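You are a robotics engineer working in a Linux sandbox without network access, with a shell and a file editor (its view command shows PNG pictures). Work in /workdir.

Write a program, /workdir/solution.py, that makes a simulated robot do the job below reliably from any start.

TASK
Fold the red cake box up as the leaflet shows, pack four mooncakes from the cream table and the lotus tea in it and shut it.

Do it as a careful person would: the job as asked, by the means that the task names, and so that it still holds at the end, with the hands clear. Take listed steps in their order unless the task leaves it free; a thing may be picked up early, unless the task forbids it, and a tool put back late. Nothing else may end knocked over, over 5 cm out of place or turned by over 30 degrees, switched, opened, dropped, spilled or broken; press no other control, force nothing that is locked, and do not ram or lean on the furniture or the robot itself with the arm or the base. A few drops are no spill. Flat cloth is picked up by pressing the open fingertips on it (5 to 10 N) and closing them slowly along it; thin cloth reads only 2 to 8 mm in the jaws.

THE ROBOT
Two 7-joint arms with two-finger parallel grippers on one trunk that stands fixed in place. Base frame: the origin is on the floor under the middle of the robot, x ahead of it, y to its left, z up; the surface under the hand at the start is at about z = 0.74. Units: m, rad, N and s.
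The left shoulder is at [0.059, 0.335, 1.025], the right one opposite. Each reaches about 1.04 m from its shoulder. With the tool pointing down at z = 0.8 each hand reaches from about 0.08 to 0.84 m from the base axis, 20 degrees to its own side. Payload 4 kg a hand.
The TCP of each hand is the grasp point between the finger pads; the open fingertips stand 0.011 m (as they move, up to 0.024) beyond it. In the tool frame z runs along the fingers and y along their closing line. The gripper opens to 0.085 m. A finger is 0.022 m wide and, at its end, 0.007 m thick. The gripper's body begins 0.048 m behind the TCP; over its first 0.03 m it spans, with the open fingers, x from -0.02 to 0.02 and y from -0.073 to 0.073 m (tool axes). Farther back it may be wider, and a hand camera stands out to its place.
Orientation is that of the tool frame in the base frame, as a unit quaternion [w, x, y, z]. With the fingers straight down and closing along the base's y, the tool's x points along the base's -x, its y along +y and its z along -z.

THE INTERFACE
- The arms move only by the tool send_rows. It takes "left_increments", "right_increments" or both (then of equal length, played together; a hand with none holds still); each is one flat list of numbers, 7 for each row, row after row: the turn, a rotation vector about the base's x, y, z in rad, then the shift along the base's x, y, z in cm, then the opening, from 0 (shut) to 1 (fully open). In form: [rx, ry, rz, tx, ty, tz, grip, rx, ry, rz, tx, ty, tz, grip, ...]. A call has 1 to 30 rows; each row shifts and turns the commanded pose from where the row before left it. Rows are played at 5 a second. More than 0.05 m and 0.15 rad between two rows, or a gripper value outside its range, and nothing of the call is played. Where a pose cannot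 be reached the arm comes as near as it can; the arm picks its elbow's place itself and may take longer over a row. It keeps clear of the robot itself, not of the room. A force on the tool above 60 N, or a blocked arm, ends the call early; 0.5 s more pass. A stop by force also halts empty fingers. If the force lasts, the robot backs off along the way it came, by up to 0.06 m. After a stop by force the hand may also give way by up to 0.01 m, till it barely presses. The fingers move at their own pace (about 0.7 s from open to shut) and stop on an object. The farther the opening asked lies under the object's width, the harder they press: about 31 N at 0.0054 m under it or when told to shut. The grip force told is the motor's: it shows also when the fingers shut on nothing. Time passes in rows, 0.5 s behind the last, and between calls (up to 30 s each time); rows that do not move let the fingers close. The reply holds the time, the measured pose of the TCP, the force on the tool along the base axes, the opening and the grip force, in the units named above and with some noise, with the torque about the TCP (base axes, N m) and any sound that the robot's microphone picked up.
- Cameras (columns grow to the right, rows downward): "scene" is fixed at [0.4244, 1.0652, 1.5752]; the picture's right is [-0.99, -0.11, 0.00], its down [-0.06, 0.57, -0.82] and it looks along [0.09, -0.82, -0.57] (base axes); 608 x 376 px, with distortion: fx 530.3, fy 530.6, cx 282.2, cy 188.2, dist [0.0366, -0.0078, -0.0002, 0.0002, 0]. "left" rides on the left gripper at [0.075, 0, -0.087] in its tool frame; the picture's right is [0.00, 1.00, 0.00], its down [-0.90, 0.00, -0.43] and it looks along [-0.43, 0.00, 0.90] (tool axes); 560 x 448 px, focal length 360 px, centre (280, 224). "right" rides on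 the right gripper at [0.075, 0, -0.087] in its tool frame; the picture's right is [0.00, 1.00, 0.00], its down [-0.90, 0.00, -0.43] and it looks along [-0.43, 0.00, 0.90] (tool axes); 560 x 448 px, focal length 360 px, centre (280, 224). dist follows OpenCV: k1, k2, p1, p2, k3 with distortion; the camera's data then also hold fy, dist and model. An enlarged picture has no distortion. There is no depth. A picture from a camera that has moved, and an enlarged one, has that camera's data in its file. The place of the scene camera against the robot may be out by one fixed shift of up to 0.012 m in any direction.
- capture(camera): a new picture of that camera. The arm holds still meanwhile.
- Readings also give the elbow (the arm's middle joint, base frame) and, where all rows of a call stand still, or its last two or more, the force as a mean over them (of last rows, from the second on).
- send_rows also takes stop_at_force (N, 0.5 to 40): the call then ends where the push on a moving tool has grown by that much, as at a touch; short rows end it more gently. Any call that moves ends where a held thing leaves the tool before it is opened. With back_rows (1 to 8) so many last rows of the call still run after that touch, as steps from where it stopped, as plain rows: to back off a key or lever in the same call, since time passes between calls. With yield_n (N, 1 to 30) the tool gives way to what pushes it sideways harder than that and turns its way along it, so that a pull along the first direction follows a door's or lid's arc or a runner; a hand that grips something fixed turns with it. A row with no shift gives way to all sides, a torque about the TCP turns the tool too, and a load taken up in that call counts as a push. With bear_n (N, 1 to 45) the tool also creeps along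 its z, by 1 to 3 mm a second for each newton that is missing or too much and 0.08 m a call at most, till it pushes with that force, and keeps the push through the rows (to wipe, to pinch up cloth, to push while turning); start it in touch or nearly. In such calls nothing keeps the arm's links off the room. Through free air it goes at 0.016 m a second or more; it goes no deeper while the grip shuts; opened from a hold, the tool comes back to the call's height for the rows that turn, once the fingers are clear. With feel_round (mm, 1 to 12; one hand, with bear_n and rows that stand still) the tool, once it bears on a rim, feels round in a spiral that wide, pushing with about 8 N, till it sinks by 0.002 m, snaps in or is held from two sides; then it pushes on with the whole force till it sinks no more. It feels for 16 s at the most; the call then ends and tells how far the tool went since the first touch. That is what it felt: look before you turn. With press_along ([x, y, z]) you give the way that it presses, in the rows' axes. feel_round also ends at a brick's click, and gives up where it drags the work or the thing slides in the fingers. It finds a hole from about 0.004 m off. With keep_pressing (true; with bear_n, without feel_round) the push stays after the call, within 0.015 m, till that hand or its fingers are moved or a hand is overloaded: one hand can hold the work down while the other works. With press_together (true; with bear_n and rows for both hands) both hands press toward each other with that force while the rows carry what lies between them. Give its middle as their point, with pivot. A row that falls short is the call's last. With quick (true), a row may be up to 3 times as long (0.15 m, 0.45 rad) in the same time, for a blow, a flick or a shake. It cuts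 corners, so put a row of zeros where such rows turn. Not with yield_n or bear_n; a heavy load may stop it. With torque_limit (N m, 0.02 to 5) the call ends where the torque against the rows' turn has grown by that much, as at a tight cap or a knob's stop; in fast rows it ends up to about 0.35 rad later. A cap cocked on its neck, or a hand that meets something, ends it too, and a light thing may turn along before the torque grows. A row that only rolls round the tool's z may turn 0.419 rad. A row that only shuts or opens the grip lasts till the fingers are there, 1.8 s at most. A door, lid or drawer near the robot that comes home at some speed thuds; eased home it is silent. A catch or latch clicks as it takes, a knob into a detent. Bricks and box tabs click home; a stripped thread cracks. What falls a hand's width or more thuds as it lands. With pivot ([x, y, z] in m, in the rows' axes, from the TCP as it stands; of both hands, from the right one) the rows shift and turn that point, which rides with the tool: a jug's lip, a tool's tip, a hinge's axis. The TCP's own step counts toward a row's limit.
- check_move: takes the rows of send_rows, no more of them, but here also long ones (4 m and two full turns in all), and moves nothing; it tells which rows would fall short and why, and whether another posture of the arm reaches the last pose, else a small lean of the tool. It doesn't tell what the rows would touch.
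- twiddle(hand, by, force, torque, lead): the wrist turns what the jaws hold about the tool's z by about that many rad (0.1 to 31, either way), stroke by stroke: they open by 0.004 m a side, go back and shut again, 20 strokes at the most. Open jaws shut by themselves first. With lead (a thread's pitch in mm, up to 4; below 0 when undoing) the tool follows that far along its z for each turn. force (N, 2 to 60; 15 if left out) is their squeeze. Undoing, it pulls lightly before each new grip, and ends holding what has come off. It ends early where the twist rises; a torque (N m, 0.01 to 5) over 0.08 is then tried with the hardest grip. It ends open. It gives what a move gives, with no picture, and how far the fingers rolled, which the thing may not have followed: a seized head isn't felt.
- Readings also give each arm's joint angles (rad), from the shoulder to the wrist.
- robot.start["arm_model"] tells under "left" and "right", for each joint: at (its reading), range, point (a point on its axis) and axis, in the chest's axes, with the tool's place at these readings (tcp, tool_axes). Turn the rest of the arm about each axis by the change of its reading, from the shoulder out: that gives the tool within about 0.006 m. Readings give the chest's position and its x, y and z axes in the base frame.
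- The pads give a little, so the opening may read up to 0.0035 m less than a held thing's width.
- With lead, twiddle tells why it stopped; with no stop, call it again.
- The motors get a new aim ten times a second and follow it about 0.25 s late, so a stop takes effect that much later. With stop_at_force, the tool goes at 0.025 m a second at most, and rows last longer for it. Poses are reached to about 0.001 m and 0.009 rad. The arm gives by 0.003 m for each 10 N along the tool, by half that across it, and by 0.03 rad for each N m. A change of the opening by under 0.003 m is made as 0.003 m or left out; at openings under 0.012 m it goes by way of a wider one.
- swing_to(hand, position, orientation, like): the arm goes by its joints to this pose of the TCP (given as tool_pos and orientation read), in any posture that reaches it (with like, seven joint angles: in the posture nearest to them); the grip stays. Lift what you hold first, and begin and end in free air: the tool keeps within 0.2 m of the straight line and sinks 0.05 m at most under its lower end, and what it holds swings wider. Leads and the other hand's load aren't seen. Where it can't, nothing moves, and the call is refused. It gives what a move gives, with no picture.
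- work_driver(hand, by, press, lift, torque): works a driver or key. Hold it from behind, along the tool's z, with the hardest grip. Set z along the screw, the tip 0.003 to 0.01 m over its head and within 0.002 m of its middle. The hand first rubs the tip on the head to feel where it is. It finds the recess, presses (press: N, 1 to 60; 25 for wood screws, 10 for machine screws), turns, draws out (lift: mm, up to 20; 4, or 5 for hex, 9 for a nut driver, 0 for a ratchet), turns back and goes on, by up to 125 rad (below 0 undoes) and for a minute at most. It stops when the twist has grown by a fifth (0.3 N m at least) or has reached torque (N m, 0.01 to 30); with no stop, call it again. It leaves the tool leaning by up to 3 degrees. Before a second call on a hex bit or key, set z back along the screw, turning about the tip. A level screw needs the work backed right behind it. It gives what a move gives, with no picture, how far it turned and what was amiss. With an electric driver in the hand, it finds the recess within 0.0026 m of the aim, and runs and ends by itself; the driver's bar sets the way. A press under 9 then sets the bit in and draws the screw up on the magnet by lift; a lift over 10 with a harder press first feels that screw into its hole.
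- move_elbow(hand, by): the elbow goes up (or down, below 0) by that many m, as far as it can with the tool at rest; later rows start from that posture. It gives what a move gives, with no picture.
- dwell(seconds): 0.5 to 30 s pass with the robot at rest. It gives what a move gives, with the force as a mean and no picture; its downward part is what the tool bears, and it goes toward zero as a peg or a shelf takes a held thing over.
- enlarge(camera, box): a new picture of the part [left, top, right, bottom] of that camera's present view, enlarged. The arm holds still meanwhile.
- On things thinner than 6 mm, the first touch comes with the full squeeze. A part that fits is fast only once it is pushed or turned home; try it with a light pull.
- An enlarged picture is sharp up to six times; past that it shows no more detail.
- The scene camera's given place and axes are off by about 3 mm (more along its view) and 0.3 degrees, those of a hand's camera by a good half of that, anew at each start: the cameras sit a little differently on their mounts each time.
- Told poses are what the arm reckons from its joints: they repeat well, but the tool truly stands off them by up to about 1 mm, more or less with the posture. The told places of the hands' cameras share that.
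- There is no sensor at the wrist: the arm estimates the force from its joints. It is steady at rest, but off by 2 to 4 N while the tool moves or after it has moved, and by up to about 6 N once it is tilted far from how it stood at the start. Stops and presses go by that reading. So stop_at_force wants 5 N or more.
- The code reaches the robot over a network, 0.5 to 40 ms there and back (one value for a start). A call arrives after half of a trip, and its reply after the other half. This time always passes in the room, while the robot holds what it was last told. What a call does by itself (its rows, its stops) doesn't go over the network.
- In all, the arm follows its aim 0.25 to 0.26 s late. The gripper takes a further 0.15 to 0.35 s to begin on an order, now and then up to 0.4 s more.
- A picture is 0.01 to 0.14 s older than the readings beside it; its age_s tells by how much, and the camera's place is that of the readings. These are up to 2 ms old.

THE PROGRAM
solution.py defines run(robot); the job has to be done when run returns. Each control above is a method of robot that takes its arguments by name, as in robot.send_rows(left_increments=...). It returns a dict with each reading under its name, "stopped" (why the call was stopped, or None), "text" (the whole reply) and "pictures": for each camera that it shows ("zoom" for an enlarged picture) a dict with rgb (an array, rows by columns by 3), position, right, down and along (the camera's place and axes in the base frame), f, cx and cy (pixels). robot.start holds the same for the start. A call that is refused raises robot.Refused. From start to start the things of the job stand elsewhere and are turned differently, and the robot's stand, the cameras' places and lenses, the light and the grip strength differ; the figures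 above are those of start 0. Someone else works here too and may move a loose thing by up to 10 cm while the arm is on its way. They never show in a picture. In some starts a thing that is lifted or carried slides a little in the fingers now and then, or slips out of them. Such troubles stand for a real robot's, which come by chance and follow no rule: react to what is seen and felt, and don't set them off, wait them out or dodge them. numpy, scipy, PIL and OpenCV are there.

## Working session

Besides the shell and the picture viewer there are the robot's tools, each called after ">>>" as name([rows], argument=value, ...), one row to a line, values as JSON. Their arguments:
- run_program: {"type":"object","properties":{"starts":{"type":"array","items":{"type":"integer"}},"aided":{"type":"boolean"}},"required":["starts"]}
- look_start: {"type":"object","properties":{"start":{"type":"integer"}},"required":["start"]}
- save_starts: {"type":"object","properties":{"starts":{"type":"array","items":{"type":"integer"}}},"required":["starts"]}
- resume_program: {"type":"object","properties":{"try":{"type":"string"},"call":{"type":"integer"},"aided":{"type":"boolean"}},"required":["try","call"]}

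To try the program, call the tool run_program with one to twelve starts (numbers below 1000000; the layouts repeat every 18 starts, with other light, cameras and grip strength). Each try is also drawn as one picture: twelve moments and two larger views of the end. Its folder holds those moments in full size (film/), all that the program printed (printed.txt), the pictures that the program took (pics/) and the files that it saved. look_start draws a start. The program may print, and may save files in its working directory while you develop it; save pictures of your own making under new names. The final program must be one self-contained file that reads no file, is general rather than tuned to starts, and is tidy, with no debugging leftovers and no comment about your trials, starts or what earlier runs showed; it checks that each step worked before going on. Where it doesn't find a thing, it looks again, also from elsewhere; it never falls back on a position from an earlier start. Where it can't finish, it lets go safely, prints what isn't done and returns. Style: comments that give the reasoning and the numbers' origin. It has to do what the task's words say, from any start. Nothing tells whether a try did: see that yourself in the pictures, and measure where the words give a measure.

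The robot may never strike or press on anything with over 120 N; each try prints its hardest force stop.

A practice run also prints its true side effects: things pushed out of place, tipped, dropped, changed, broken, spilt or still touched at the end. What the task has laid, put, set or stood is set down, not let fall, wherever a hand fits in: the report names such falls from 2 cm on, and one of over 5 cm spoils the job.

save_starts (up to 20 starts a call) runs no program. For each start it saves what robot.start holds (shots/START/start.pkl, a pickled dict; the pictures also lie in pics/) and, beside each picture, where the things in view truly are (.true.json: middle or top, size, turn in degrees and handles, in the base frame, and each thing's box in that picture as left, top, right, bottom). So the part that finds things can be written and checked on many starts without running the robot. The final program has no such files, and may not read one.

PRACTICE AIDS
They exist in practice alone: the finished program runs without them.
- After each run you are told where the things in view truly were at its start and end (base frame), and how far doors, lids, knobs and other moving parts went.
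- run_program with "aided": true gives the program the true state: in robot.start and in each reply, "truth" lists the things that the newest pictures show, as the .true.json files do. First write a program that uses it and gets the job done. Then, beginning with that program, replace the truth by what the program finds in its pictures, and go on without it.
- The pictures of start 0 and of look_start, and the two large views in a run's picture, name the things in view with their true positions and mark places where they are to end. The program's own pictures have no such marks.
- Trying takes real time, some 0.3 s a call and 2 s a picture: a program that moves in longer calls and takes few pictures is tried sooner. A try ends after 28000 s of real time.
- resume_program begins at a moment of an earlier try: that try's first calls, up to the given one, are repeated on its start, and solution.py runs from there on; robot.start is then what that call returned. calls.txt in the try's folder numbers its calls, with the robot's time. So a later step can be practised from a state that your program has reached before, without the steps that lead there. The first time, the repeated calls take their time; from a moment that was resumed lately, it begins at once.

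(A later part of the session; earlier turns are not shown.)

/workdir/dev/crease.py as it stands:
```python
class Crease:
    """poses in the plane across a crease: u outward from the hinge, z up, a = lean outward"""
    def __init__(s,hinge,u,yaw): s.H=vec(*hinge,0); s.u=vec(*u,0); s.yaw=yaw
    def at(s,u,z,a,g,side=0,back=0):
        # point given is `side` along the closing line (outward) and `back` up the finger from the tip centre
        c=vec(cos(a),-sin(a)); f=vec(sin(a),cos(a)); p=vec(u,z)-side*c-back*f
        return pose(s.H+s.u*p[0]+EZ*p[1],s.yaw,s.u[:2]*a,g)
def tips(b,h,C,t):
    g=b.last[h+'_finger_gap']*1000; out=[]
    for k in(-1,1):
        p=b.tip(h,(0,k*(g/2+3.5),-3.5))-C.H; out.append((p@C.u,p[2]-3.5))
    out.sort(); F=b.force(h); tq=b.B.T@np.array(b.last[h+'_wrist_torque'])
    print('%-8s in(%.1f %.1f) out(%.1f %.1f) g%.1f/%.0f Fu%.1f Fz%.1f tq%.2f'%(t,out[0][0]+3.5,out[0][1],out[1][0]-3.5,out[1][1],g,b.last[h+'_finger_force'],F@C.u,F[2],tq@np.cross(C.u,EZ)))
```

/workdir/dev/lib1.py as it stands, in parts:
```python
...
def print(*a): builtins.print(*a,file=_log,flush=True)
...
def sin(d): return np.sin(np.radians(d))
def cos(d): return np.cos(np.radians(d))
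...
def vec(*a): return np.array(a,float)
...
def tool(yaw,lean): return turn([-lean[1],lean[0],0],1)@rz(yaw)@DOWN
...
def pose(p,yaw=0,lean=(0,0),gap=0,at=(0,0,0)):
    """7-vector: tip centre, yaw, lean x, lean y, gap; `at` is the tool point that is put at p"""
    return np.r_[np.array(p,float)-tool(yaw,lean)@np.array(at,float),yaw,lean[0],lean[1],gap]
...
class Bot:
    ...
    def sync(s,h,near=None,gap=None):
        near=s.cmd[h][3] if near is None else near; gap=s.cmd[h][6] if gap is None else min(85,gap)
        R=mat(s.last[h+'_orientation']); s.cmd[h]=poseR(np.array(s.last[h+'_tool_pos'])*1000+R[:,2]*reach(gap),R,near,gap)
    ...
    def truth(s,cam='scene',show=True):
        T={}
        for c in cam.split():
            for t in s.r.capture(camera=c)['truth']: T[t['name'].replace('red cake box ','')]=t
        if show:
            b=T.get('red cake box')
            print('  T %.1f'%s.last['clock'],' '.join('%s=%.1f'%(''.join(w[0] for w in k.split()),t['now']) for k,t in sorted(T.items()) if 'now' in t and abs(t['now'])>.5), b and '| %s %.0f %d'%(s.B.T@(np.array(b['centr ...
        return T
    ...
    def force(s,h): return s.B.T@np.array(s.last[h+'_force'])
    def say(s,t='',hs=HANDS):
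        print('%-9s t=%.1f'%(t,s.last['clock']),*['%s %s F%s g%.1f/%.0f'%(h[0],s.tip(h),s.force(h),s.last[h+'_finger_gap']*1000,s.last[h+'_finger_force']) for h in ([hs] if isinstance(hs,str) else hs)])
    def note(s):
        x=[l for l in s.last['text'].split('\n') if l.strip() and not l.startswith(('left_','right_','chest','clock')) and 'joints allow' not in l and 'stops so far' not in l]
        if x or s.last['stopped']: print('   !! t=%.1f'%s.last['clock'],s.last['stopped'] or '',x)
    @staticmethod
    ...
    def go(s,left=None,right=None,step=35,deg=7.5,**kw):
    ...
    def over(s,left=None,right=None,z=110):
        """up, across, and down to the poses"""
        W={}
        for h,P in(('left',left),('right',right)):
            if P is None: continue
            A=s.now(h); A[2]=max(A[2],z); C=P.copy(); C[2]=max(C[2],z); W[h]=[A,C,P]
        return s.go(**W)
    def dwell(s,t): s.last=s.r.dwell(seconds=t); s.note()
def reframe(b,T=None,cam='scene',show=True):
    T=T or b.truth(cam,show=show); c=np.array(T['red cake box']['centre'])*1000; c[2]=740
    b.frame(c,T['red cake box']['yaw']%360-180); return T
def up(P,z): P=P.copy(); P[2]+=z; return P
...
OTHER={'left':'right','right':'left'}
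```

```bash
cd /workdir; cat runs/020*/log.txt | cut -c1-130
```

```text
  T 0.0  | [522.  49. 741.] 3 0
--- a 3.5 N 20 ui -20 pre 8
free     in(-16.2 13.0) out(50.0 8.8) g66.3/0 Fu0.8 Fz-1.1 tq-0.03
down     in(-15.3 2.7) out(53.2 -1.2) g68.6/4 Fu1.2 Fz12.4 tq-0.34
d-13.3   in(-15.4 2.9) out(54.5 -1.6) g70.0/6 Fu1.3 Fz16.8 tq-0.44
squeeze  in(-6.7 2.3) out(49.3 -0.3) g56.1/5 Fu1.4 Fz18.3 tq0.07
   !! t=14.7 stopped in row 2 (left hand): the held thing left the tool; the commanded pose is now the measured one ['stopped in r
th4.0    in(-9.9 1.8) out(47.2 1.4) g57.1/3 Fu2.0 Fz5.2 tq-0.23
  T 14.7 ls=1.1 | [-1.1 -0.9  1. ] 0 0
  T 16.0 ls=1.1 | [-4.1 -1.8  2. ] 0 0
--- a 3.5 N 14 ui -20 pre 8
free     in(-18.2 8.4) out(48.4 3.9) g66.7/0 Fu2.7 Fz1.7 tq-0.27
down     in(-16.5 2.9) out(53.7 -1.4) g70.3/7 Fu-0.0 Fz16.8 tq-0.39
d-8.3    in(-16.5 2.9) out(53.7 -1.4) g70.3/7 Fu-0.1 Fz16.6 tq-0.38
squeeze  in(-9.0 2.7) out(48.7 -0.1) g57.8/8 Fu2.2 Fz16.7 tq0.01
th4.0    in(-9.4 2.1) out(48.7 2.2) g58.1/9 Fu6.6 Fz14.8 tq-0.74
th10.0   in(-9.8 1.9) out(47.8 6.3) g57.8/9 Fu4.7 Fz15.1 tq-0.63
  T 25.5 ls=7.4 | [1.1 0.9 1. ] 0 0
  T 27.2  | [-2.   0.1  2. ] 0 0
--- a 5 N 20 ui -12 pre 8
free     in(-9.9 9.2) out(48.6 3.9) g58.7/0 Fu2.9 Fz1.0 tq-0.25
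down     in(-7.0 3.0) out(55.3 -2.2) g62.4/6 Fu0.2 Fz15.6 tq0.10
d-12.3   in(-7.2 3.0) out(56.3 -2.6) g63.7/7 Fu-0.5 Fz19.5 tq-0.10
   !! t=35.2 stopped in row 6 (left hand): the held thing left the tool; the commanded pose is now the measured one ['stopped in r
squeeze  in(0.3 3.2) out(48.7 -0.6) g48.5/0 Fu0.6 Fz1.9 tq-0.05
  T 36.6  | [-3.   0.2  2. ] 1 0
--- a 2 N 20 ui -12 pre 8
free     in(-8.6 11.7) out(50.5 9.5) g59.1/0 Fu2.5 Fz1.3 tq-0.35
down     in(-8.7 2.5) out(52.3 -0.1) g61.1/4 Fu-2.2 Fz14.3 tq-0.52
d-13.8   in(-8.8 2.3) out(53.8 -0.6) g62.7/7 Fu-2.8 Fz19.4 tq-0.58
squeeze  in(-1.9 2.3) out(48.9 0.0) g50.8/14 Fu1.6 Fz19.7 tq-0.66
th4.0    in(-2.1 2.4) out(48.7 1.9) g50.8/13 Fu-0.5 Fz18.6 tq-0.64
th10.0   in(-2.3 2.3) out(48.3 6.5) g50.8/13 Fu-0.4 Fz19.2 tq-0.64
  T 45.0 ls=7.5 | [ 2.  -0.1  1. ] 0 0
  T 46.1  | [-0.1 -1.   2. ] 0 0
--- a 3.5 N 20 ui -20 pre 8
free     in(-16.0 11.1) out(50.5 6.6) g66.7/0 Fu0.2 Fz0.0 tq0.02
down     in(-15.1 3.1) out(54.4 -1.2) g69.6/5 Fu2.1 Fz14.4 tq-0.32
d-12.5   in(-15.1 3.3) out(55.6 -1.4) g70.9/7 Fu1.3 Fz19.0 tq-0.59
   !! t=53.7 stopped in row 6 (left hand): the held thing left the tool; the commanded pose is now the measured one ['stopped in r
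squeeze  in(-4.1 3.0) out(47.3 0.1) g51.5/1 Fu0.5 Fz2.5 tq-0.21
  T 55.0  | [-1.1 -0.9  1. ] 0 0
--- a 3.5 N 20 ui -20 pre 8
free     in(-16.2 11.7) out(49.7 6.8) g66.0/0 Fu1.1 Fz2.1 tq-0.11
down     in(-17.4 2.8) out(54.1 -1.5) g71.6/9 Fu4.3 Fz22.7 tq0.58
d-8.7    in(-17.4 2.8) out(54.1 -1.5) g71.6/9 Fu4.3 Fz22.7 tq0.58
squeeze  in(-9.4 2.5) out(49.2 -0.3) g58.7/9 Fu7.1 Fz26.9 tq0.99
th4.0    in(-13.3 1.7) out(46.4 0.1) g59.7/13 Fu5.5 Fz19.8 tq-0.36
th10.0   in(-13.8 1.5) out(45.2 4.6) g59.1/12 Fu3.7 Fz18.2 tq-0.30
   !! t=68.0 stopped in row 4 (left hand): the held thing left the tool; the commanded pose is now the measured one ['stopped in r
th20.0   in(-16.1 -1.9) out(38.1 8.8) g55.1/0 Fu-1.0 Fz1.7 tq0.14
  T 68.0  | [-1.   0.1  1. ] 0 0
  T 69.4  | [-1.   0.1  2. ] 0 0
```

```bash
cd /workdir; cat > dev/s3.py <<'EOF'
OUT={'left':270,'right':-270}; SY={'left':1,'right':-1}
def pin(b,h,x,y,gap=50,N=28,lean=22):
    ln=(0,SY[h]*lean); R=tool(OUT[h],ln)
    low=(np.sign(-R[2,0])*11,0,0)
    P=pose([x,y,3],OUT[h],ln,gap,low)
    b.over(**{h:up(P,8)},z=75); f0=b.force(h)
    b.go(**{h:[P,up(P,-9)]},step=4)
    Q=up(P,-9)
    for k in range(3):
        e=vec(0,0,N)-(b.force(h)-f0)
        if np.abs(e).max()<3: break
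        Q[:3]-=np.clip(e*vec(.4,.4,.65),-10,10); b.go(**{h:[Q.copy()]},step=5)
    b.say('pin %s'%(Q-P)[:3],h); return P
def unpin(b,h,P,z=70):
    b.go(**{h:[up(P,2),up(P,z)]})
def side(b,h,sx,y=20,top=130,L=47,g=34,a=8):
    C=Crease((sx*106.5,y),(sx,0),OUT[h])
    def P(r,th,z=0,a=a): return C.at(r*cos(th)+1.5*sin(th),r*sin(th)+1.5-1.5*cos(th)+z,a,g,g/2)
    b.over(**{h:P(L+8,0,8)},z=60); f0=b.force(h)
    b.go(**{h:[P(L+8,0,-3)]},step=3); tips(b,h,C,'down')
    b.go(**{h:[P(L-12,0,-2)]},step=4); tips(b,h,C,'edge'); b.say('',OTHER[h])
    b.go(**{h:[P(L-12,th,min(3,th/3)-1) for th in range(5,41,5)]},step=4); tips(b,h,C,'40')
    b.go(**{h:[P(L-11,th,0,a*min(1,(top-th)/60)) for th in range(45,top+1,5)]},step=6); tips(b,h,C,'top'); b.say('',OTHER[h]); b.truth(h)
    b.dwell(7)
    b.go(**{h:[P(L-11,th,0,0) for th in (120,105,90,75)]+[P(L-8,68,0,0),P(L-8,68,40,0)]},step=15)
def ear(b,h,sx,sy,top=142,th=76):
    z=22
    hinge=vec(sx*(106.5+cos(th)*25),sy*83,z)
    def P(a,r=40):
        d=vec(-sx*sin(a),sy*cos(a),0); n=vec(sx*cos(a),sy*sin(a),0)   # along the ear, and its outer normal
        return pose(hinge+d*r+n*(abs(n[0])*13+abs(n[1])*11+1.5),OUT[h],(0,0))
    b.over(**{h:P(-25)},z=70)
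    b.go(**{h:[P(a) for a in np.linspace(-10,top,16)]},step=10); b.say('ear'); b.truth(h)
    b.dwell(5)
    b.go(**{h:[P(a) for a in (top-15,top-30,top-45)]+[up(P(top-45),55)]},step=15)
def run(robot):
    b=Bot(robot); reframe(b)
    P=pin(b,'right',0,-35)
    side(b,'left',1); reframe(b,cam='scene left')
    side(b,'left',-1); reframe(b,cam='scene left')
    ear(b,'left',-1,1); reframe(b,cam='scene left')
    ear(b,'left',1,1); reframe(b,cam='scene left')
EOF
cat dev/lib1.py dev/crease.py dev/s3.py > solution.py
cat > tools/log.sh <<'EOF'
#!/bin/bash
d=$(ls -d /workdir/runs/* | tail -1); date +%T; echo $d; cut -c1-${1:-170} $d/log.txt; tail -5 $d/printed.txt 2>/dev/null
EOF
chmod +x tools/log.sh
python3 - <<'EOF'
s=open('/workdir/dev/lib1.py').read()
s=s.replace("print('   !! t=%.1f'%s.last['clock'],s.last['stopped'] or '',x)","print('   !! t=%.1f'%s.last['clock'],x or s.last['stopped'])")
open('/workdir/dev/lib1.py','w').write(s)
EOF
cat dev/lib1.py dev/crease.py dev/s3.py > solution.py
```

```text
(no output)
```

>>> run_program(starts=[11], aided=true)

```text
start 11: the program ran to its end; ended at 94 s after 41 calls; force stops 0; side effects: cake box is still touched; picture: runs/021_start11/film.png
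truly, at the start (base frame, m): red cake box middle [0.522, 0.049, 0.741], turned -177.0 degrees; mooncake middle [0.542, -0.404, 0.753], turned 138.0 degrees; red cake box inside top [0.522, 0.047, 0.743], turned -177.0 degrees; mooncake middle [0.399, 0.297, 0.753], turned -57.0 degrees; mooncake middle [0.724, -0.328, 0.753], turned -159.0 degrees; mooncake middle [0.555, 0.291, 0.753], turned -59.0 degrees; lotus tea middle [0.767, -0.446, 0.754], turned -152.0 degrees; red cake box front wall middle [0.516, 0.159, 0.741], turned to -0.0 degrees (shut 90.0, open 0.0); red cake box wall top middle [0.515, 0.187, 0.741], turned to -0.0 degrees (shut 90.0, open 0.0); red cake box inner wall middle [0.514, 0.213, 0.741], turned to -0.0 degrees (shut 90.0, open 0.0); red cake box left front ear middle [0.647, 0.168, 0.741], turned to -0.0 degrees (shut 90.0, open 0.0); red cake box left side middle [0.653, 0.055, 0.741], turned to 0.0 degrees (shut 90.0, open 0.0); red cake box right front ear middle [0.386, 0.154, 0.741], turned to -0.0 degrees (shut 90.0, open 0.0); red cake box right side middle [0.392, 0.042, 0.741], turned to 0.0 degrees (shut 90.0, open 0.0); red cake box back wall middle [0.528, -0.062, 0.741], turned to -0.0 degrees (shut 90.0, open 0.0); red cake box left back ear middle [0.658, -0.055, 0.741], turned to 0.0 degrees (shut 90.0, open 0.0)
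truly, at the end (base frame, m): red cake box middle [0.526, 0.049, 0.741], turned -177.0 degrees; mooncake middle [0.542, -0.404, 0.753], turned 138.0 degrees; red cake box inside top [0.526, 0.048, 0.743], turned -177.0 degrees; mooncake middle [0.399, 0.297, 0.753], turned -57.0 degrees; mooncake middle [0.724, -0.328, 0.753], turned -159.0 degrees; mooncake middle [0.555, 0.291, 0.753], turned -59.0 degrees; lotus tea middle [0.767, -0.446, 0.754], turned -152.0 degrees; red cake box left front ear middle [0.611, 0.143, 0.775], turned to 78.3 degrees (shut 90.0, open 0.0); red cake box back wall middle [0.532, -0.061, 0.741], turned to 0.0 degrees (shut 90.0, open 0.0); red cake box left side middle [0.642, 0.056, 0.764], turned to 66.6 degrees (shut 90.0, open 0.0); red cake box front wall middle [0.52, 0.16, 0.742], turned to 0.0 degrees (shut 90.0, open 0.0); red cake box wall top middle [0.519, 0.187, 0.742], turned to -0.0 degrees (shut 90.0, open 0.0); red cake box right side middle [0.395, 0.042, 0.742], turned to 0.0 degrees (shut 90.0, open 0.0); red cake box left back ear middle [0.648, -0.055, 0.763], turned to 0.0 degrees (shut 90.0, open 0.0); red cake box inner wall middle [0.517, 0.214, 0.742], turned to -0.0 degrees (shut 90.0, open 0.0); red cake box right back ear middle [0.402, -0.068, 0.742], turned to 0.1 degrees (shut 90.0, open 0.0)
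truly, parts that move: red cake box front wall turns from 90 (shut) to 0 (open) degrees: -0 at the start, -0 to -0 on the way, 0 at the end; red cake box wall top turns from 90 (shut) to 0 (open) degrees: -0 at the start, -0 to -0 on the way, -0 at the end; red cake box inner wall turns from 90 (shut) to 0 (open) degrees: -0 at the start, -0 to -0 on the way, -0 at the end; red cake box left front ear turns from 90 (shut) to 0 (open) degrees: -0 at the start, -0 to 134.4 on the way, 78.3 at the end; red cake box left side turns from 90 (shut) to 0 (open) degrees: 0 at the start, 0 to 119.5 on the way, 66.6 at the end; red cake box right front ear turns from 90 (shut) to 0 (open) degrees: -0 at the start, -0 to -0 on the way, 0 at the end; red cake box right side turns from 90 (shut) to 0 (open) degrees: 0 at the start, 0 to 0 on the way, 0 at the end; red cake box back wall turns from 90 (shut) to 0 (open) degrees: -0 at the start, -0 to -0 on the way, 0 at the end
```

```bash
/workdir/tools/log.sh 220
```

```text
21:52:07
/workdir/runs/021_start11
  T 0.0  | [522.  49. 741.] 3 0
pin [ -2.9  -1.5 -18.9] t=14.1 r [  2.  -24.4   6.6] F[-2.7 -2.1 29.5] g51.2/7
down     in(21.8 5.3) out(55.7 -0.2) g34.3/0 Fu1.4 Fz6.7 tq-0.00
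edge     in(8.0 6.0) out(45.0 0.9) g37.3/6 Fu14.9 Fz-0.1 tq0.02
          t=26.4 r [  0.9 -24.    6.3] F[-4.3 -1.9 29.5] g52.5/8
40       in(-0.8 32.3) out(35.9 27.1) g37.0/5 Fu13.3 Fz0.3 tq-0.12
top      in(-54.9 31.8) out(-20.2 32.1) g34.7/1 Fu4.4 Fz5.1 tq-0.16
          t=33.1 r [  0.6 -23.8   6.4] F[-4.6 -1.9 29.9] g52.8/8
  T 33.1 ls=119.5 | [-2.   0.1  1. ] 1 0
  T 42.9 ls=69.0 | [-2.   0.1  1. ] 1 0
down     in(21.6 5.4) out(55.9 -0.4) g34.7/1 Fu-0.4 Fz8.8 tq0.32
edge     in(8.8 5.1) out(45.8 -0.2) g37.3/7 Fu10.9 Fz8.5 tq0.59
          t=48.8 r [  3.6 -24.2   6.4] F[-3.  -1.  28.5] g52.8/8
40       in(-5.0 30.6) out(28.9 24.8) g34.3/0 Fu0.2 Fz-1.2 tq-0.09
top      in(-55.3 29.8) out(-21.0 29.8) g34.3/0 Fu-0.4 Fz0.6 tq0.04
          t=55.5 r [  6.  -24.    6.2] F[-1.9 -1.  27.5] g52.8/8
  T 55.5 ls=68.9 | [ 6.  -0.4  1. ] -1 0
  T 65.3 ls=68.9 | [ 6.  -0.4  1. ] -1 0
ear       t=71.2 l [-73.9  63.   21.3] F[0.4 1.5 0.6] g0.0/17 r [  0.4 -23.6   6.2] F[-1.5 -0.7 27.4] g52.8/8
  T 71.2 ls=68.9 | [0. 0. 1.] 0 0
  T 78.9 ls=68.9 | [0. 0. 1.] 0 0
ear       t=86.2 l [73.6 63.4 22.5] F[-1.1  1.7 -0.2] g0.0/18 r [  0.4 -23.4   6.2] F[-1.7 -1.  27.7] g52.8/7
  T 86.2 lfe=134.4 ls=66.9 | [0. 0. 1.] 0 0
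  T 93.8 lfe=78.3 ls=66.6 | [0. 0. 1.] 0 0
```

```bash
cd /workdir; python3 - <<'EOF'
s=open('dev/s3.py').read()
a=s.index('def side'); c=s.index('def ear')
s=s[:a]+'''def catch(b,h,C,L,g=34,a=8,H=18):
    """outer pad on the table, pushed against the card's edge; returns the overdrive (u,z)"""
    def P(u,z): return C.at(u,z,a,g,g/2)
    b.over(**{h:P(L+7,8)},z=60); f0=b.force(h)
    b.go(**{h:[P(L+7,-4),P(L+6,-4),P(L-5,-4)]},step=4); u,z=L-5,-4
    for k in range(7):
        F=b.force(h)-f0; Fu,Fz=F@C.u,F[2]; tips(b,h,C,' %.0f %.0f'%(u-L,z))
        if Fu-.4*Fz>H-2 and Fz<9: break
        u-=np.clip((H+2-Fu)*.7,0,6); z-=np.clip((6-Fz)*.5,-3,3)
        b.go(**{h:[P(u,z)]},step=3)
    return L-u,z
def side(b,h,sx,y=20,top=138,L=47,g=34,a=8):
    C=Crease((sx*106.5,y),(sx,0),OUT[h])
    def P(r,th,z=0,a=a): return C.at(r*cos(th)+1.5*sin(th),r*sin(th)+1.5-1.5*cos(th)+z,a,g,g/2)
    d,z=catch(b,h,C,L,g,a); b.say('',OTHER[h])
    b.go(**{h:[P(L-np.interp(th,[0,20,40],[d,d,14]),th,np.interp(th,[0,10,40],[z,z+5,2])) for th in range(5,41,5)]},step=4); tips(b,h,C,'40')
    b.go(**{h:[P(L-12,th,0,a*min(1,(top-th)/60)) for th in np.linspace(45,top,19)]},step=6); tips(b,h,C,'top'); b.say('',OTHER[h]); b.truth(h)
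    b.dwell(8)
    b.go(**{h:[P(L-11,th,0,0) for th in (120,105,90,75)]+[P(L-8,68,0,0),P(L-8,68,40,0)]},step=15)
'''+s[c:]
open('dev/s3.py','w').write(s)
EOF
cat dev/lib1.py dev/crease.py dev/s3.py > solution.py
```

```text
(no output)
```

>>> run_program(starts=[11], aided=true)

```text
start 11: the program ran to its end; ended at 111 s after 54 calls; force stops 0; side effects: cake box is still touched; picture: runs/022_start11/film.png
truly, at the start (base frame, m): red cake box middle [0.522, 0.049, 0.741], turned -177.0 degrees; mooncake middle [0.542, -0.404, 0.753], turned 138.0 degrees; red cake box inside top [0.522, 0.047, 0.743], turned -177.0 degrees; mooncake middle [0.399, 0.297, 0.753], turned -57.0 degrees; mooncake middle [0.724, -0.328, 0.753], turned -159.0 degrees; mooncake middle [0.555, 0.291, 0.753], turned -59.0 degrees; lotus tea middle [0.767, -0.446, 0.754], turned -152.0 degrees; red cake box front wall middle [0.516, 0.159, 0.741], turned to -0.0 degrees (shut 90.0, open 0.0); red cake box wall top middle [0.515, 0.187, 0.741], turned to -0.0 degrees (shut 90.0, open 0.0); red cake box inner wall middle [0.514, 0.213, 0.741], turned to -0.0 degrees (shut 90.0, open 0.0); red cake box left front ear middle [0.647, 0.168, 0.741], turned to -0.0 degrees (shut 90.0, open 0.0); red cake box left side middle [0.653, 0.055, 0.741], turned to 0.0 degrees (shut 90.0, open 0.0); red cake box right front ear middle [0.386, 0.154, 0.741], turned to -0.0 degrees (shut 90.0, open 0.0); red cake box right side middle [0.392, 0.042, 0.741], turned to 0.0 degrees (shut 90.0, open 0.0); red cake box back wall middle [0.528, -0.062, 0.741], turned to -0.0 degrees (shut 90.0, open 0.0); red cake box left back ear middle [0.658, -0.055, 0.741], turned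 to 0.0 degrees (shut 90.0, open 0.0)
truly, at the end (base frame, m): red cake box middle [0.534, 0.045, 0.741], turned -178.0 degrees; mooncake middle [0.542, -0.404, 0.753], turned 138.0 degrees; red cake box inside top [0.534, 0.044, 0.743], turned -178.0 degrees; mooncake middle [0.399, 0.297, 0.753], turned -57.0 degrees; mooncake middle [0.724, -0.328, 0.753], turned -159.0 degrees; mooncake middle [0.555, 0.291, 0.753], turned -59.0 degrees; lotus tea middle [0.767, -0.446, 0.754], turned -152.0 degrees; red cake box back wall middle [0.537, -0.065, 0.742], turned to 0.0 degrees (shut 90.0, open 0.0); red cake box left front ear middle [0.661, 0.161, 0.742], turned to 0.1 degrees (shut 90.0, open 0.0); red cake box front wall middle [0.531, 0.156, 0.742], turned to 0.1 degrees (shut 90.0, open 0.0); red cake box wall top middle [0.53, 0.184, 0.742], turned to -0.0 degrees (shut 90.0, open 0.0); red cake box right side middle [0.403, 0.042, 0.742], turned to 0.0 degrees (shut 90.0, open 0.0); red cake box left side middle [0.664, 0.049, 0.742], turned to 0.0 degrees (shut 90.0, open 0.0); red cake box inner wall middle [0.529, 0.21, 0.742], turned to -0.0 degrees (shut 90.0, open 0.0); red cake box right back ear middle [0.406, -0.068, 0.742], turned to 0.2 degrees (shut 90.0, open 0.0); red cake box left back ear middle [0.667, -0.061, 0.742], turned to 0.3 degrees (shut 90.0, open 0.0)
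truly, parts that move: red cake box front wall turns from 90 (shut) to 0 (open) degrees: -0 at the start, -0 to 0.1 on the way, 0.1 at the end; red cake box wall top turns from 90 (shut) to 0 (open) degrees: -0 at the start, -0 to -0 on the way, -0 at the end; red cake box inner wall turns from 90 (shut) to 0 (open) degrees: -0 at the start, -0 to -0 on the way, -0 at the end; red cake box left front ear turns from 90 (shut) to 0 (open) degrees: -0 at the start, -0 to 0.1 on the way, 0.1 at the end; red cake box left side turns from 90 (shut) to 0 (open) degrees: 0 at the start, 0 to 0 on the way, 0 at the end; red cake box right front ear turns from 90 (shut) to 0 (open) degrees: -0 at the start, -0 to 0.1 on the way, 0.1 at the end; red cake box right side turns from 90 (shut) to 0 (open) degrees: 0 at the start, 0 to 0 on the way, 0 at the end; red cake box back wall turns from 90 (shut) to 0 (open) degrees: -0 at the start, -0 to -0 on the way, 0 at the end
```

```bash
/workdir/tools/log.sh 220
```

```text
21:56:29
/workdir/runs/022_start11
  T 0.0  | [522.  49. 741.] 3 0
pin [ -4.5  -1.2 -20.3] t=15.2 r [  2.5 -23.6   5.8] F[-2.3 -0.4 28.8] g53.1/9
 -5 -4   in(13.5 4.8) out(47.9 -0.3) g34.7/3 Fu10.0 Fz2.9 tq-0.10
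 -11 -6  in(11.0 4.5) out(46.7 -0.3) g36.0/5 Fu14.3 Fz5.3 tq-0.08
 -16 -6  in(6.4 4.7) out(43.7 -0.2) g37.6/7 Fu16.3 Fz3.2 tq0.29
 -21 -8  in(2.7 4.9) out(40.0 0.1) g37.6/7 Fu15.5 Fz7.7 tq0.61
 -25 -7  in(-6.0 7.2) out(29.0 2.3) g35.3/2 Fu5.7 Fz12.1 tq0.06
 -31 -4  in(-13.1 7.6) out(21.9 2.5) g35.3/2 Fu6.5 Fz9.4 tq-0.04
 -37 -3  in(-19.7 7.7) out(15.3 2.5) g35.3/2 Fu6.6 Fz6.2 tq-0.22
          t=34.8 r [ -2.1 -23.    4.8] F[-7.1 -1.5 27.2] g55.1/10
40       in(-7.1 29.2) out(26.8 23.5) g34.3/0 Fu1.0 Fz-0.8 tq-0.11
top      in(-59.1 26.9) out(-24.8 26.7) g34.3/0 Fu-0.9 Fz0.9 tq0.10
          t=42.1 r [ -1.9 -22.9   4.8] F[-6.9 -1.2 27.3] g55.1/11
  T 42.1  | [-9.  -0.5  1. ] 2 0
  T 52.8  | [-8.  -0.6  1. ] 2 0
 -5 -4   in(12.5 5.1) out(48.5 -0.3) g36.3/5 Fu7.9 Fz13.3 tq0.55
 -11 -1  in(7.9 5.2) out(44.5 -0.1) g37.0/6 Fu9.0 Fz7.0 tq0.32
 -17 0   in(3.4 5.3) out(40.4 0.0) g37.3/6 Fu11.1 Fz4.3 tq0.34
 -22 -0  in(-1.0 5.5) out(36.3 0.1) g37.6/6 Fu11.5 Fz5.8 tq0.53
 -26 1   in(-3.6 5.1) out(34.1 -0.0) g38.0/8 Fu14.7 Fz8.3 tq0.45
 -28 2   in(-6.4 5.4) out(30.5 0.1) g37.3/6 Fu12.3 Fz1.8 tq0.36
 -32 1   in(-9.3 5.4) out(28.4 0.3) g38.0/8 Fu15.0 Fz3.1 tq0.29
          t=64.7 r [ 16.4 -25.6   3.5] F[ 6.7 -0.6 20.2] g54.8/7
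40       in(-7.5 29.1) out(26.4 23.3) g34.3/0 Fu0.8 Fz-0.6 tq-0.13
top      in(-59.3 25.9) out(-25.0 25.9) g34.3/0 Fu-0.2 Fz0.3 tq0.02
          t=72.4 r [ 15.9 -25.4   3.5] F[ 6.   0.5 20.6] g54.1/6
  T 72.4  | [20.7 -4.8  1. ] -3 0
  T 83.1  | [20.7 -4.8  1. ] -3 0
ear       t=88.9 l [-72.9  64.1  21.4] F[0.4 2.2 1. ] g0.0/17 r [ -4.7 -20.8   3. ] F[ 5.3  0.4 21.3] g54.8/8
  T 88.9  | [-1.  0.  1.] 0 0
  T 96.4  | [-1.  0.  1.] 0 0
ear       t=102.9 l [73.6 64.4 22.3] F[ 1.9  2.1 -0.1] g0.0/17 r [ -4.3 -20.7   3.2] F[ 4.7  0.4 21.5] g55.1/7
  T 102.9  | [0. 0. 1.] 0 0
  T 110.4  | [0. 0. 1.] 0 0
```

```bash
cd /workdir; python3 - <<'EOF'
s=open('dev/s3.py').read()
a=s.index('def catch'); c=s.index('def ear'); e=s.index('def run')
s=s[:a]+'''def catch(b,h,C,L,g=34,a=8,H=7,z0=0):
    """outer pad on the table, pushed against the card's edge; returns the overdrive (u,z)"""
    def P(u,z): return C.at(u,z,a,g,g/2)
    b.over(**{h:P(L+7,8+z0)},z=60); f0=b.force(h)
    b.go(**{h:[P(L+7,-2.5),P(L+6,-2.5),P(L-5,-2.5)]},step=4); u,z=L-5,-2.5
    for k in range(3):
        F=b.force(h)-f0; Fu,Fz=F@C.u,F[2]; tips(b,h,C,' %.0f %.0f'%(u-L,z))
        if Fu-.4*Fz>H-2: break
        u-=3; z-=np.clip((4-Fz)*.5,-2,2)
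        b.go(**{h:[P(u,z)]},step=3)
    return L-u,z
def break_side(b,sx,top=32,g=34,a=8):
    h='left'
    hold=pin(b,'right',sx*124,-30,gap=0,N=24,lean=20)
    C=Crease((sx*106.5,15),(-sx,0),OUT[h]); L=260
    d,z=catch(b,h,C,L)
    def P(r,th,z=0): return C.at(r*cos(th),r*sin(th)+z,a,g,g/2)
    b.go(**{h:[P(L-d,th,np.interp(th,[0,3],[z,1])) for th in (1,2,4,7,10)]},step=8); tips(b,h,C,'10')
    b.go(**{h:[P(L-d,th,1) for th in np.linspace(13,top,6)]},step=14); tips(b,h,C,'top'); b.say('','right'); b.truth('scene left')
    b.go(**{h:[P(L-d,th,1) for th in np.linspace(top-4,16,4)]+[P(L-2,9)]},step=14)
    b.go(right=[up(hold,0),up(hold,12),up(hold,22),up(hold,70)],left=[P(L-2,9),P(L,5),P(L+10,3),P(L+10,3,50)],step=12)
def side(b,h,sx,th0,y=20,top=136,L=47,g=34,a=8):
    C=Crease((sx*106.5,y),(sx,0),OUT[h])
    def P(r,th,z=0,a=a): return C.at(r*cos(th)+1.5*sin(th),r*sin(th)+1.5-1.5*cos(th)+z,a,g,g/2)
    b.over(**{h:P(L+7,0,20)},z=60)
    b.go(**{h:[P(L+7,0,1.5),P(L-10,0,1.5)]},step=5); tips(b,h,C,'edge')
    b.go(**{h:[P(np.interp(th,[0,20,45],[L-10,L-14,L-15]),th,2) for th in range(5,46,5)]},step=5); tips(b,h,C,'45'); b.say('',OTHER[h])
    b.go(**{h:[P(L-13,th,0,a*min(1,(top-th)/60)) for th in np.linspace(50,top,18)]},step=6); tips(b,h,C,'top'); b.say('',OTHER[h]); b.truth(h)
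    b.dwell(8)
    b.go(**{h:[P(L-11,th,0,0) for th in (120,105,90,75)]+[P(L-8,68,0,0),P(L-8,68,40,0)]},step=15)
'''+s[c:e]+'''def run(robot):
    b=Bot(robot); reframe(b)
    break_side(b,1); reframe(b,cam='scene left')
    break_side(b,-1); reframe(b,cam='scene left')
    P=pin(b,'right',0,-35,gap=40,lean=18,N=30)
    side(b,'left',1,13); reframe(b,cam='scene left')
    side(b,'left',-1,13); reframe(b,cam='scene left')
    ear(b,'left',-1,1); reframe(b,cam='scene left')
    ear(b,'left',1,1); reframe(b,cam='scene left')
'''
open('dev/s3.py','w').write(s)
EOF
cat dev/lib1.py dev/crease.py dev/s3.py > solution.py
```

```text
(no output)
```

>>> run_program(starts=[11], aided=true)

```text
start 11: the program ran to its end; ended at 134 s after 69 calls; force stops 0; side effects: cake box is still touched; picture: runs/023_start11/film.png
truly, at the start (base frame, m): red cake box middle [0.522, 0.049, 0.741], turned -177.0 degrees; mooncake middle [0.542, -0.404, 0.753], turned 138.0 degrees; red cake box inside top [0.522, 0.047, 0.743], turned -177.0 degrees; mooncake middle [0.399, 0.297, 0.753], turned -57.0 degrees; mooncake middle [0.724, -0.328, 0.753], turned -159.0 degrees; mooncake middle [0.555, 0.291, 0.753], turned -59.0 degrees; lotus tea middle [0.767, -0.446, 0.754], turned -152.0 degrees; red cake box front wall middle [0.516, 0.159, 0.741], turned to -0.0 degrees (shut 90.0, open 0.0); red cake box wall top middle [0.515, 0.187, 0.741], turned to -0.0 degrees (shut 90.0, open 0.0); red cake box inner wall middle [0.514, 0.213, 0.741], turned to -0.0 degrees (shut 90.0, open 0.0); red cake box left front ear middle [0.647, 0.168, 0.741], turned to -0.0 degrees (shut 90.0, open 0.0); red cake box left side middle [0.653, 0.055, 0.741], turned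 to 0.0 degrees (shut 90.0, open 0.0); red cake box right front ear middle [0.386, 0.154, 0.741], turned to -0.0 degrees (shut 90.0, open 0.0); red cake box right side middle [0.392, 0.042, 0.741], turned to 0.0 degrees (shut 90.0, open 0.0); red cake box back wall middle [0.528, -0.062, 0.741], turned to -0.0 degrees (shut 90.0, open 0.0); red cake box left back ear middle [0.658, -0.055, 0.741], turned to 0.0 degrees (shut 90.0, open 0.0)
truly, at the end (base frame, m): red cake box middle [0.525, 0.049, 0.741], turned -178.0 degrees; mooncake middle [0.542, -0.404, 0.753], turned 138.0 degrees; red cake box inside top [0.525, 0.048, 0.743], turned -178.0 degrees; mooncake middle [0.399, 0.297, 0.753], turned -57.0 degrees; mooncake middle [0.724, -0.328, 0.753], turned -159.0 degrees; mooncake middle [0.555, 0.291, 0.753], turned -59.0 degrees; lotus tea middle [0.767, -0.446, 0.754], turned -152.0 degrees; red cake box left front ear middle [0.608, 0.141, 0.773], turned to 80.1 degrees (shut 90.0, open 0.0); red cake box back wall middle [0.529, -0.061, 0.742], turned to 0.0 degrees (shut 90.0, open 0.0); red cake box right side middle [0.41, 0.045, 0.764], turned to 71.2 degrees (shut 90.0, open 0.0); red cake box left side middle [0.639, 0.054, 0.764], turned to 71.7 degrees (shut 90.0, open 0.0); red cake box front wall middle [0.52, 0.16, 0.742], turned to 0.3 degrees (shut 90.0, open 0.0); red cake box wall top middle [0.519, 0.187, 0.742], turned to -0.0 degrees (shut 90.0, open 0.0); red cake box right back ear middle [0.415, -0.065, 0.764], turned to 0.7 degrees (shut 90.0, open 0.0); red cake box left back ear middle [0.643, -0.056, 0.764], turned to 0.7 degrees (shut 90.0, open 0.0); red cake box inner wall middle [0.518, 0.214, 0.742], turned to -0.0 degrees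 (shut 90.0, open 0.0)
truly, parts that move: red cake box front wall turns from 90 (shut) to 0 (open) degrees: -0 at the start, -0 to 1.4 on the way, 0.3 at the end; red cake box wall top turns from 90 (shut) to 0 (open) degrees: -0 at the start, -0 to -0 on the way, -0 at the end; red cake box inner wall turns from 90 (shut) to 0 (open) degrees: -0 at the start, -0 to -0 on the way, -0 at the end; red cake box left front ear turns from 90 (shut) to 0 (open) degrees: -0 at the start, -0.2 to 138.5 on the way, 80.1 at the end; red cake box left side turns from 90 (shut) to 0 (open) degrees: 0 at the start, 0 to 127.6 on the way, 71.7 at the end; red cake box right front ear turns from 90 (shut) to 0 (open) degrees: -0 at the start, -0 to 135.1 on the way, 78.3 at the end; red cake box right side turns from 90 (shut) to 0 (open) degrees: 0 at the start, 0 to 125.3 on the way, 71.2 at the end; red cake box back wall turns from 90 (shut) to 0 (open) degrees: -0 at the start, -0 to 8.8 on the way, 0 at the end
```

```bash
/workdir/tools/log.sh 220
```

```text
22:02:17
/workdir/runs/023_start11
  T 0.0  | [522.  49. 741.] 3 0
pin [ -5.1  -3.2 -20.8] t=13.4 r [123.5 -19.2   5.8] F[ 0.1  0.5 22.8] g0.0/12
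 -5 -2   in(225.3 5.3) out(260.6 -0.1) g35.6/4 Fu8.9 Fz7.6 tq-0.06
10       in(221.1 49.0) out(255.4 43.6) g34.7/2 Fu4.1 Fz0.6 tq0.24
top      in(186.0 141.3) out(220.4 135.7) g34.7/3 Fu5.0 Fz0.9 tq0.24
          t=29.7 r [124.4 -19.3   5.9] F[ 1.3  0.8 22.5] g0.0/12
  T 29.7 bw=8.8 fw=1.2 llw=3.7 ls=30.2 rs=5.3 | [16.1  1.2 55. ] -1 30
  T 35.3 fw=0.9 lbe=0.9 llw=1.4 ls=7.5 rs=1.2 | [0. 0. 2.] -1 0
pin [ -3.1  -2.6 -12.8] t=41.3 r [-125.2  -19.7    6. ] F[-2.   1.  23.9] g0.0/13
 -5 -2   in(225.2 5.3) out(260.1 -0.0) g35.3/3 Fu7.2 Fz1.4 tq-0.16
10       in(220.0 49.6) out(253.9 44.1) g34.3/2 Fu5.1 Fz-0.6 tq-0.04
top      in(183.5 141.3) out(217.4 135.7) g34.3/1 Fu3.7 Fz-1.0 tq-0.04
          t=51.1 r [-125.5  -19.8    6.2] F[-1.1  0.9 23. ] g0.0/12
  T 51.1 bw=8.4 fw=1.1 lbe=0.9 ls=17.7 l=3.3 rlw=3.5 rs=29.4 | [-14.    1.5  55. ] 1 30
  T 56.7 fw=0.8 lbe=0.7 ls=11.3 rbe=0.7 rlw=1.3 rs=7.2 | [-2.   0.1  2. ] 1 0
pin [ -5.   -3.1 -22.3] t=63.8 r [ -0.6 -23.5   5.4] F[-1.8  0.2 30.5] g42.2/7
edge     in(9.8 10.4) out(45.8 5.3) g36.3/6 Fu12.9 Fz0.5 tq0.00
45       in(-4.5 34.6) out(31.2 29.5) g36.0/5 Fu11.1 Fz2.7 tq-0.03
          t=69.5 r [ -1.7 -23.4   5.2] F[-2.6 -0.2 30.8] g42.9/8
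top      in(-55.7 29.0) out(-21.4 29.3) g34.3/2 Fu5.4 Fz3.0 tq-0.20
          t=73.7 r [ -1.8 -23.5   5.2] F[-2.5 -0.2 30.9] g42.9/8
  T 73.7 fw=0.6 lbe=0.7 ls=126.7 rbe=0.7 rs=7.2 | [0.1 1.  1. ] 0 0
  T 84.4 lbe=0.7 ls=74.9 rbe=0.7 rs=7.2 | [0.1 1.  1. ] 0 0
edge     in(10.0 5.7) out(45.6 0.2) g36.0/6 Fu10.5 Fz1.8 tq0.16
45       in(-2.3 29.1) out(33.7 23.7) g36.3/6 Fu11.1 Fz1.9 tq0.16
          t=91.8 r [  1.4 -25.1   5.1] F[-0.9  0.5 27.9] g42.9/7
top      in(-56.5 28.0) out(-22.2 28.2) g34.3/1 Fu1.0 Fz5.7 tq0.34
          t=95.9 r [  1.6 -25.1   5.1] F[-1.5  0.1 29.1] g42.9/7
  T 95.9 lbe=0.7 ls=74.8 rbe=0.7 rs=124.3 | [ 4.9 -1.3  1. ] -1 0
  T 106.6 lbe=0.7 ls=74.8 rbe=0.7 rs=73.4 | [ 4.9 -1.3  1. ] -1 0
ear       t=112.5 l [-72.7  61.8  21.6] F[1.9 2.7 0. ] g0.0/17 r [ -3.  -23.9   5.1] F[-1.2  0.2 28. ] g42.9/8
  T 112.5 lbe=0.7 ls=74.8 rbe=0.7 rfe=135.1 rs=73.7 | [0. 0. 1.] 0 0
  T 120.0 lbe=0.7 ls=74.8 rbe=0.7 rfe=78.3 rs=71.2 | [0. 0. 1.] 0 0
ear       t=126.7 l [73.1 61.8 21.3] F[1.  2.9 2. ] g0.0/18 r [ -3.  -23.9   5.1] F[-1.4  0.2 28.2] g42.9/7
  T 126.7 lbe=0.7 lfe=138.5 ls=73.7 rbe=0.7 rfe=78.3 rs=71.2 | [0. 0. 1.] 0 0
  T 134.3 lbe=0.7 lfe=80.1 ls=71.7 rbe=0.7 rfe=78.3 rs=71.2 | [0. 0. 1.] 0 0
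```

```bash
cd /workdir; python3 - <<'EOF'
s=open('dev/s3.py').read()
open('dev/p1.py','w').write(s[:s.index('def run')])
EOF
cat > dev/s4.py <<'EOF'
def front_up(b,h='left',g=34,a=8,L=100):
    C=Crease((0,86.5),(0,1),180)
    def P(r,th,z=0,a=a): return C.at(r*cos(th)+1.5*sin(th),r*sin(th)+1.5-1.5*cos(th)+z,a,g,g/2)
    d,z=catch(b,h,C,L,H=10)
    b.go(**{h:[P(L-np.interp(th,[0,30],[d,12]),th,np.interp(th,[0,5],[z,2])) for th in (2,5,9,14,20,26,32)]},step=8); tips(b,h,C,'32')
    b.go(**{h:[P(L-13,th) for th in np.linspace(40,100,11)]},step=12); tips(b,h,C,'top'); b.truth('scene left')
    b.dwell(3)
    b.go(**{h:[P(L-12,th) for th in (85,70,55,45)]+[P(L-5,43,35)]},step=25)
def roll(b,h='left'):
    C=Crease((0,86.5),(0,1),180)
    def I(u,z,a,g): return C.at(u,z,a,g,-(g/2+3.5),3.5)      # centre of the inner fingertip's round
    g=38; a=12
    def S(th,r=90): return I(r*cos(th)+8*sin(th),1.5+r*sin(th)-8*cos(th),a,g)
    b.over(**{h:S(42,100)},z=100)
    b.go(**{h:[S(th) for th in (50,60,70,80,90)]},step=14); tips(b,h,C,'90'); b.truth('left')
    def T(ph,r=34):
        c=vec(-6.8*sin(min(ph,90)),49.6+6.8*cos(min(ph,90))); d=vec(-sin(ph),cos(ph)); n=vec(cos(ph),sin(ph))
        p=c+d*r+n*np.interp(ph,[0,45,90],[6,4,2.5])
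        aa=np.interp(ph,[0,60,90,130,180],[a,a+5,a+5,8,0])
        gg=g if ph<60 else max(9.8,(1.5-p[0])/cos(aa)-3.5+np.interp(ph,[60,90],[4,0]))
        return I(p[0],p[1],aa,gg)
    for phs in ((15,30,45,60),(70,80,90),(100,110,120),(130,140,150),(160,170,180)):
        b.go(**{h:[T(ph) for ph in phs]},step=5); tips(b,h,C,'ph%d'%phs[-1]); b.truth('scene left')
    P=C.at(-3.4,14,0,0); b.go(**{h:[P,P,P]}); tips(b,h,C,'shut'); b.truth('scene left')
    P=C.at(-3.4,14,0,40); b.go(**{h:[P,P,up(P,90)]}); b.truth('scene left')
def run(robot):
    b=Bot(robot); b.sync('left',270,0); b.sync('right',-270,40); reframe(b,cam='scene left')
    front_up(b); reframe(b,cam='scene left')
    roll(b)
EOF
cat dev/lib1.py dev/crease.py dev/p1.py dev/s4.py > solution.py
```

```text
(no output)
```

>>> resume_program(try="023_start11", call=69, aided=true)

```text
start 11: the program ran to its end; ended at 170 s after 38 calls; force stops 0; side effects: cake box is still touched; picture: runs/024_start11/film.png
truly, at the start (base frame, m): red cake box middle [0.522, 0.049, 0.741], turned -177.0 degrees; mooncake middle [0.542, -0.404, 0.753], turned 138.0 degrees; red cake box inside top [0.522, 0.047, 0.743], turned -177.0 degrees; mooncake middle [0.399, 0.297, 0.753], turned -57.0 degrees; mooncake middle [0.724, -0.328, 0.753], turned -159.0 degrees; mooncake middle [0.555, 0.291, 0.753], turned -59.0 degrees; lotus tea middle [0.767, -0.446, 0.754], turned -152.0 degrees; red cake box front wall middle [0.516, 0.159, 0.741], turned to -0.0 degrees (shut 90.0, open 0.0); red cake box wall top middle [0.515, 0.187, 0.741], turned to -0.0 degrees (shut 90.0, open 0.0); red cake box inner wall middle [0.514, 0.213, 0.741], turned to -0.0 degrees (shut 90.0, open 0.0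); red cake box left front ear middle [0.647, 0.168, 0.741], turned to -0.0 degrees (shut 90.0, open 0.0); red cake box left side middle [0.653, 0.055, 0.741], turned to 0.0 degrees (shut 90.0, open 0.0); red cake box right front ear middle [0.386, 0.154, 0.741], turned to -0.0 degrees (shut 90.0, open 0.0); red cake box right side middle [0.392, 0.042, 0.741], turned to 0.0 degrees (shut 90.0, open 0.0); red cake box back wall middle [0.528, -0.062, 0.741], turned to -0.0 degrees (shut 90.0, open 0.0); red cake box left back ear middle [0.658, -0.055, 0.741], turned to 0.0 degrees (shut 90.0, open 0.0)
truly, at the end (base frame, m): red cake box middle [0.525, 0.049, 0.741], turned -178.0 degrees; mooncake middle [0.542, -0.404, 0.753], turned 138.0 degrees; red cake box inside top [0.525, 0.047, 0.743], turned -178.0 degrees; mooncake middle [0.399, 0.297, 0.753], turned -57.0 degrees; mooncake middle [0.724, -0.328, 0.753], turned -159.0 degrees; mooncake middle [0.555, 0.291, 0.753], turned -59.0 degrees; lotus tea middle [0.767, -0.446, 0.754], turned -152.0 degrees; red cake box back wall middle [0.529, -0.062, 0.741], turned to 0.0 degrees (shut 90.0, open 0.0); red cake box right side middle [0.41, 0.044, 0.764], turned to 71.2 degrees (shut 90.0, open 0.0); red cake box left side middle [0.639, 0.054, 0.764], turned to 71.7 degrees (shut 90.0, open 0.0); red cake box left front ear middle [0.607, 0.141, 0.773], turned to 80.1 degrees (shut 90.0, open 0.0); red cake box front wall middle [0.52, 0.16, 0.742], turned to 0.0 degrees (shut 90.0, open 0.0); red cake box right front ear middle [0.434, 0.134, 0.773], turned to 78.3 degrees (shut 90.0, open 0.0); red cake box wall top middle [0.519, 0.187, 0.742], turned to 3.5 degrees (shut 90.0, open 0.0); red cake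 box right back ear middle [0.415, -0.066, 0.764], turned to 0.7 degrees (shut 90.0, open 0.0); red cake box left back ear middle [0.643, -0.056, 0.764], turned to 0.7 degrees (shut 90.0, open 0.0)
truly, parts that move: red cake box front wall turns from 90 (shut) to 0 (open) degrees: -0 at the start, -0 to 14.6 on the way, 0 at the end; red cake box wall top turns from 90 (shut) to 0 (open) degrees: -0 at the start, -0 to 17.3 on the way, 3.5 at the end; red cake box inner wall turns from 90 (shut) to 0 (open) degrees: -0 at the start, -1.5 to 14 on the way, -1.5 at the end; red cake box left front ear turns from 90 (shut) to 0 (open) degrees: -0 at the start, -0.2 to 138.5 on the way, 80.1 at the end; red cake box left side turns from 90 (shut) to 0 (open) degrees: 0 at the start, 0 to 127.6 on the way, 71.7 at the end; red cake box right front ear turns from 90 (shut) to 0 (open) degrees: -0 at the start, -0 to 135.1 on the way, 78.3 at the end; red cake box right side turns from 90 (shut) to 0 (open) degrees: 0 at the start, 0 to 125.3 on the way, 71.2 at the end; red cake box back wall turns from 90 (shut) to 0 (open) degrees: -0 at the start, -0 to 8.8 on the way, 0 at the end
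```

```bash
/workdir/tools/log.sh 220
```

```text
22:08:36
/workdir/runs/024_start11
  T 134.4 lbe=0.7 lfe=80.1 ls=71.7 rbe=0.7 rfe=78.3 rs=71.2 | [525.  49. 741.] 2 0
 -5 -2   in(65.6 5.5) out(100.8 -0.1) g35.6/3 Fu8.2 Fz7.4 tq0.08
 -8 -0   in(64.4 5.4) out(100.3 -0.1) g36.3/5 Fu11.6 Fz3.8 tq0.04
 -11 -0  in(63.3 5.2) out(100.2 -0.3) g37.3/6 Fu14.0 Fz4.2 tq0.20
32       in(47.3 53.6) out(83.3 48.1) g36.3/4 Fu9.9 Fz1.6 tq0.05
top      in(-46.8 92.6) out(-12.9 86.9) g34.3/0 Fu0.9 Fz-0.3 tq-0.05
  T 147.5 iw=-1.5 lbe=0.7 lfe=80.1 ls=71.7 rbe=0.7 rfe=78.3 rs=71.2 wt=3.5 | [0. 0. 1.] 0 0
  T 153.0 iw=-1.5 lbe=0.7 lfe=80.1 ls=71.7 rbe=0.7 rfe=78.3 rs=71.2 wt=3.5 | [0. 0. 1.] 0 0
90       in(11.5 87.7) out(48.9 78.4) g38.3/0 Fu0.8 Fz-0.2 tq-0.07
  T 157.1 iw=-1.5 lfe=80.1 ls=71.7 rbe=0.7 rfe=78.3 rs=71.2 wt=3.5 | [0. 0. 1.] 0 0
ph60     in(-30.1 68.9) out(6.3 55.7) g38.3/0 Fu2.0 Fz1.5 tq-0.02
  T 160.1 iw=-1.5 lbe=0.7 lfe=80.1 ls=71.7 rbe=0.7 rfe=78.3 rs=71.2 wt=3.5 | [0. 0. 1.] 0 0
ph90     in(-37.6 47.5) out(1.6 33.4) g41.3/0 Fu0.8 Fz1.2 tq0.02
  T 161.9 iw=-1.5 lbe=0.7 lfe=80.1 ls=71.7 rbe=0.7 rfe=78.3 rs=71.2 wt=3.5 | [0. 0. 1.] 0 0
ph120    in(-33.9 31.0) out(1.7 23.3) g36.3/0 Fu-0.2 Fz-1.5 tq0.07
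  T 163.8 iw=-1.5 lbe=0.7 lfe=80.1 ls=71.7 rbe=0.7 rfe=78.3 rs=71.2 wt=3.5 | [0. 0. 1.] 0 0
ph150    in(-22.6 18.1) out(1.3 15.4) g24.1/0 Fu-0.2 Fz0.3 tq0.12
  T 165.0 iw=-1.5 lbe=0.7 lfe=80.1 ls=71.7 rbe=0.7 rfe=78.3 rs=71.2 wt=3.5 | [0. 0. 1.] 0 0
ph180    in(-5.4 11.4) out(4.5 11.4) g9.9/0 Fu-0.9 Fz0.1 tq0.15
  T 166.2 iw=-1.5 lbe=0.7 lfe=80.1 ls=71.7 rbe=0.7 rfe=78.3 rs=71.2 wt=3.5 | [0. 0. 1.] 0 0
shut     in(-3.0 13.3) out(-3.0 13.3) g0.0/17 Fu2.8 Fz0.0 tq-0.31
  T 167.4 iw=-1.5 lbe=0.7 lfe=80.1 ls=71.7 rbe=0.7 rfe=78.3 rs=71.2 wt=3.5 | [0. 0. 1.] 0 0
  T 169.8 iw=-1.5 lbe=0.7 lfe=80.1 ls=71.7 rbe=0.7 rfe=78.3 rs=71.2 wt=3.5 | [0. 0. 1.] 0 0
```

```bash
cd /workdir; ls runs/024_start11/film; sed -n 66,82p runs/024_start11/calls.txt
```

```text
00_0s.png
01_25s.png
02_38s.png
03_57s.png
04_82s.png
05_104s.png
06_120s.png
07_134s.png
08_153s.png
09_164s.png
10_166s.png
11_170s.png
66 132.3 s dwell
67 134.3 s send_rows
68 134.4 s capture
69 134.4 s capture
70 134.5 s capture
71 134.5 s capture
72 138.4 s send_rows
73 140.4 s send_rows
74 141.3 s send_rows
75 142.2 s send_rows
76 144.8 s send_rows
77 147.5 s send_rows
78 147.5 s capture
79 147.6 s capture
80 151.1 s dwell
81 153.0 s send_rows
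82 153.0 s capture
```

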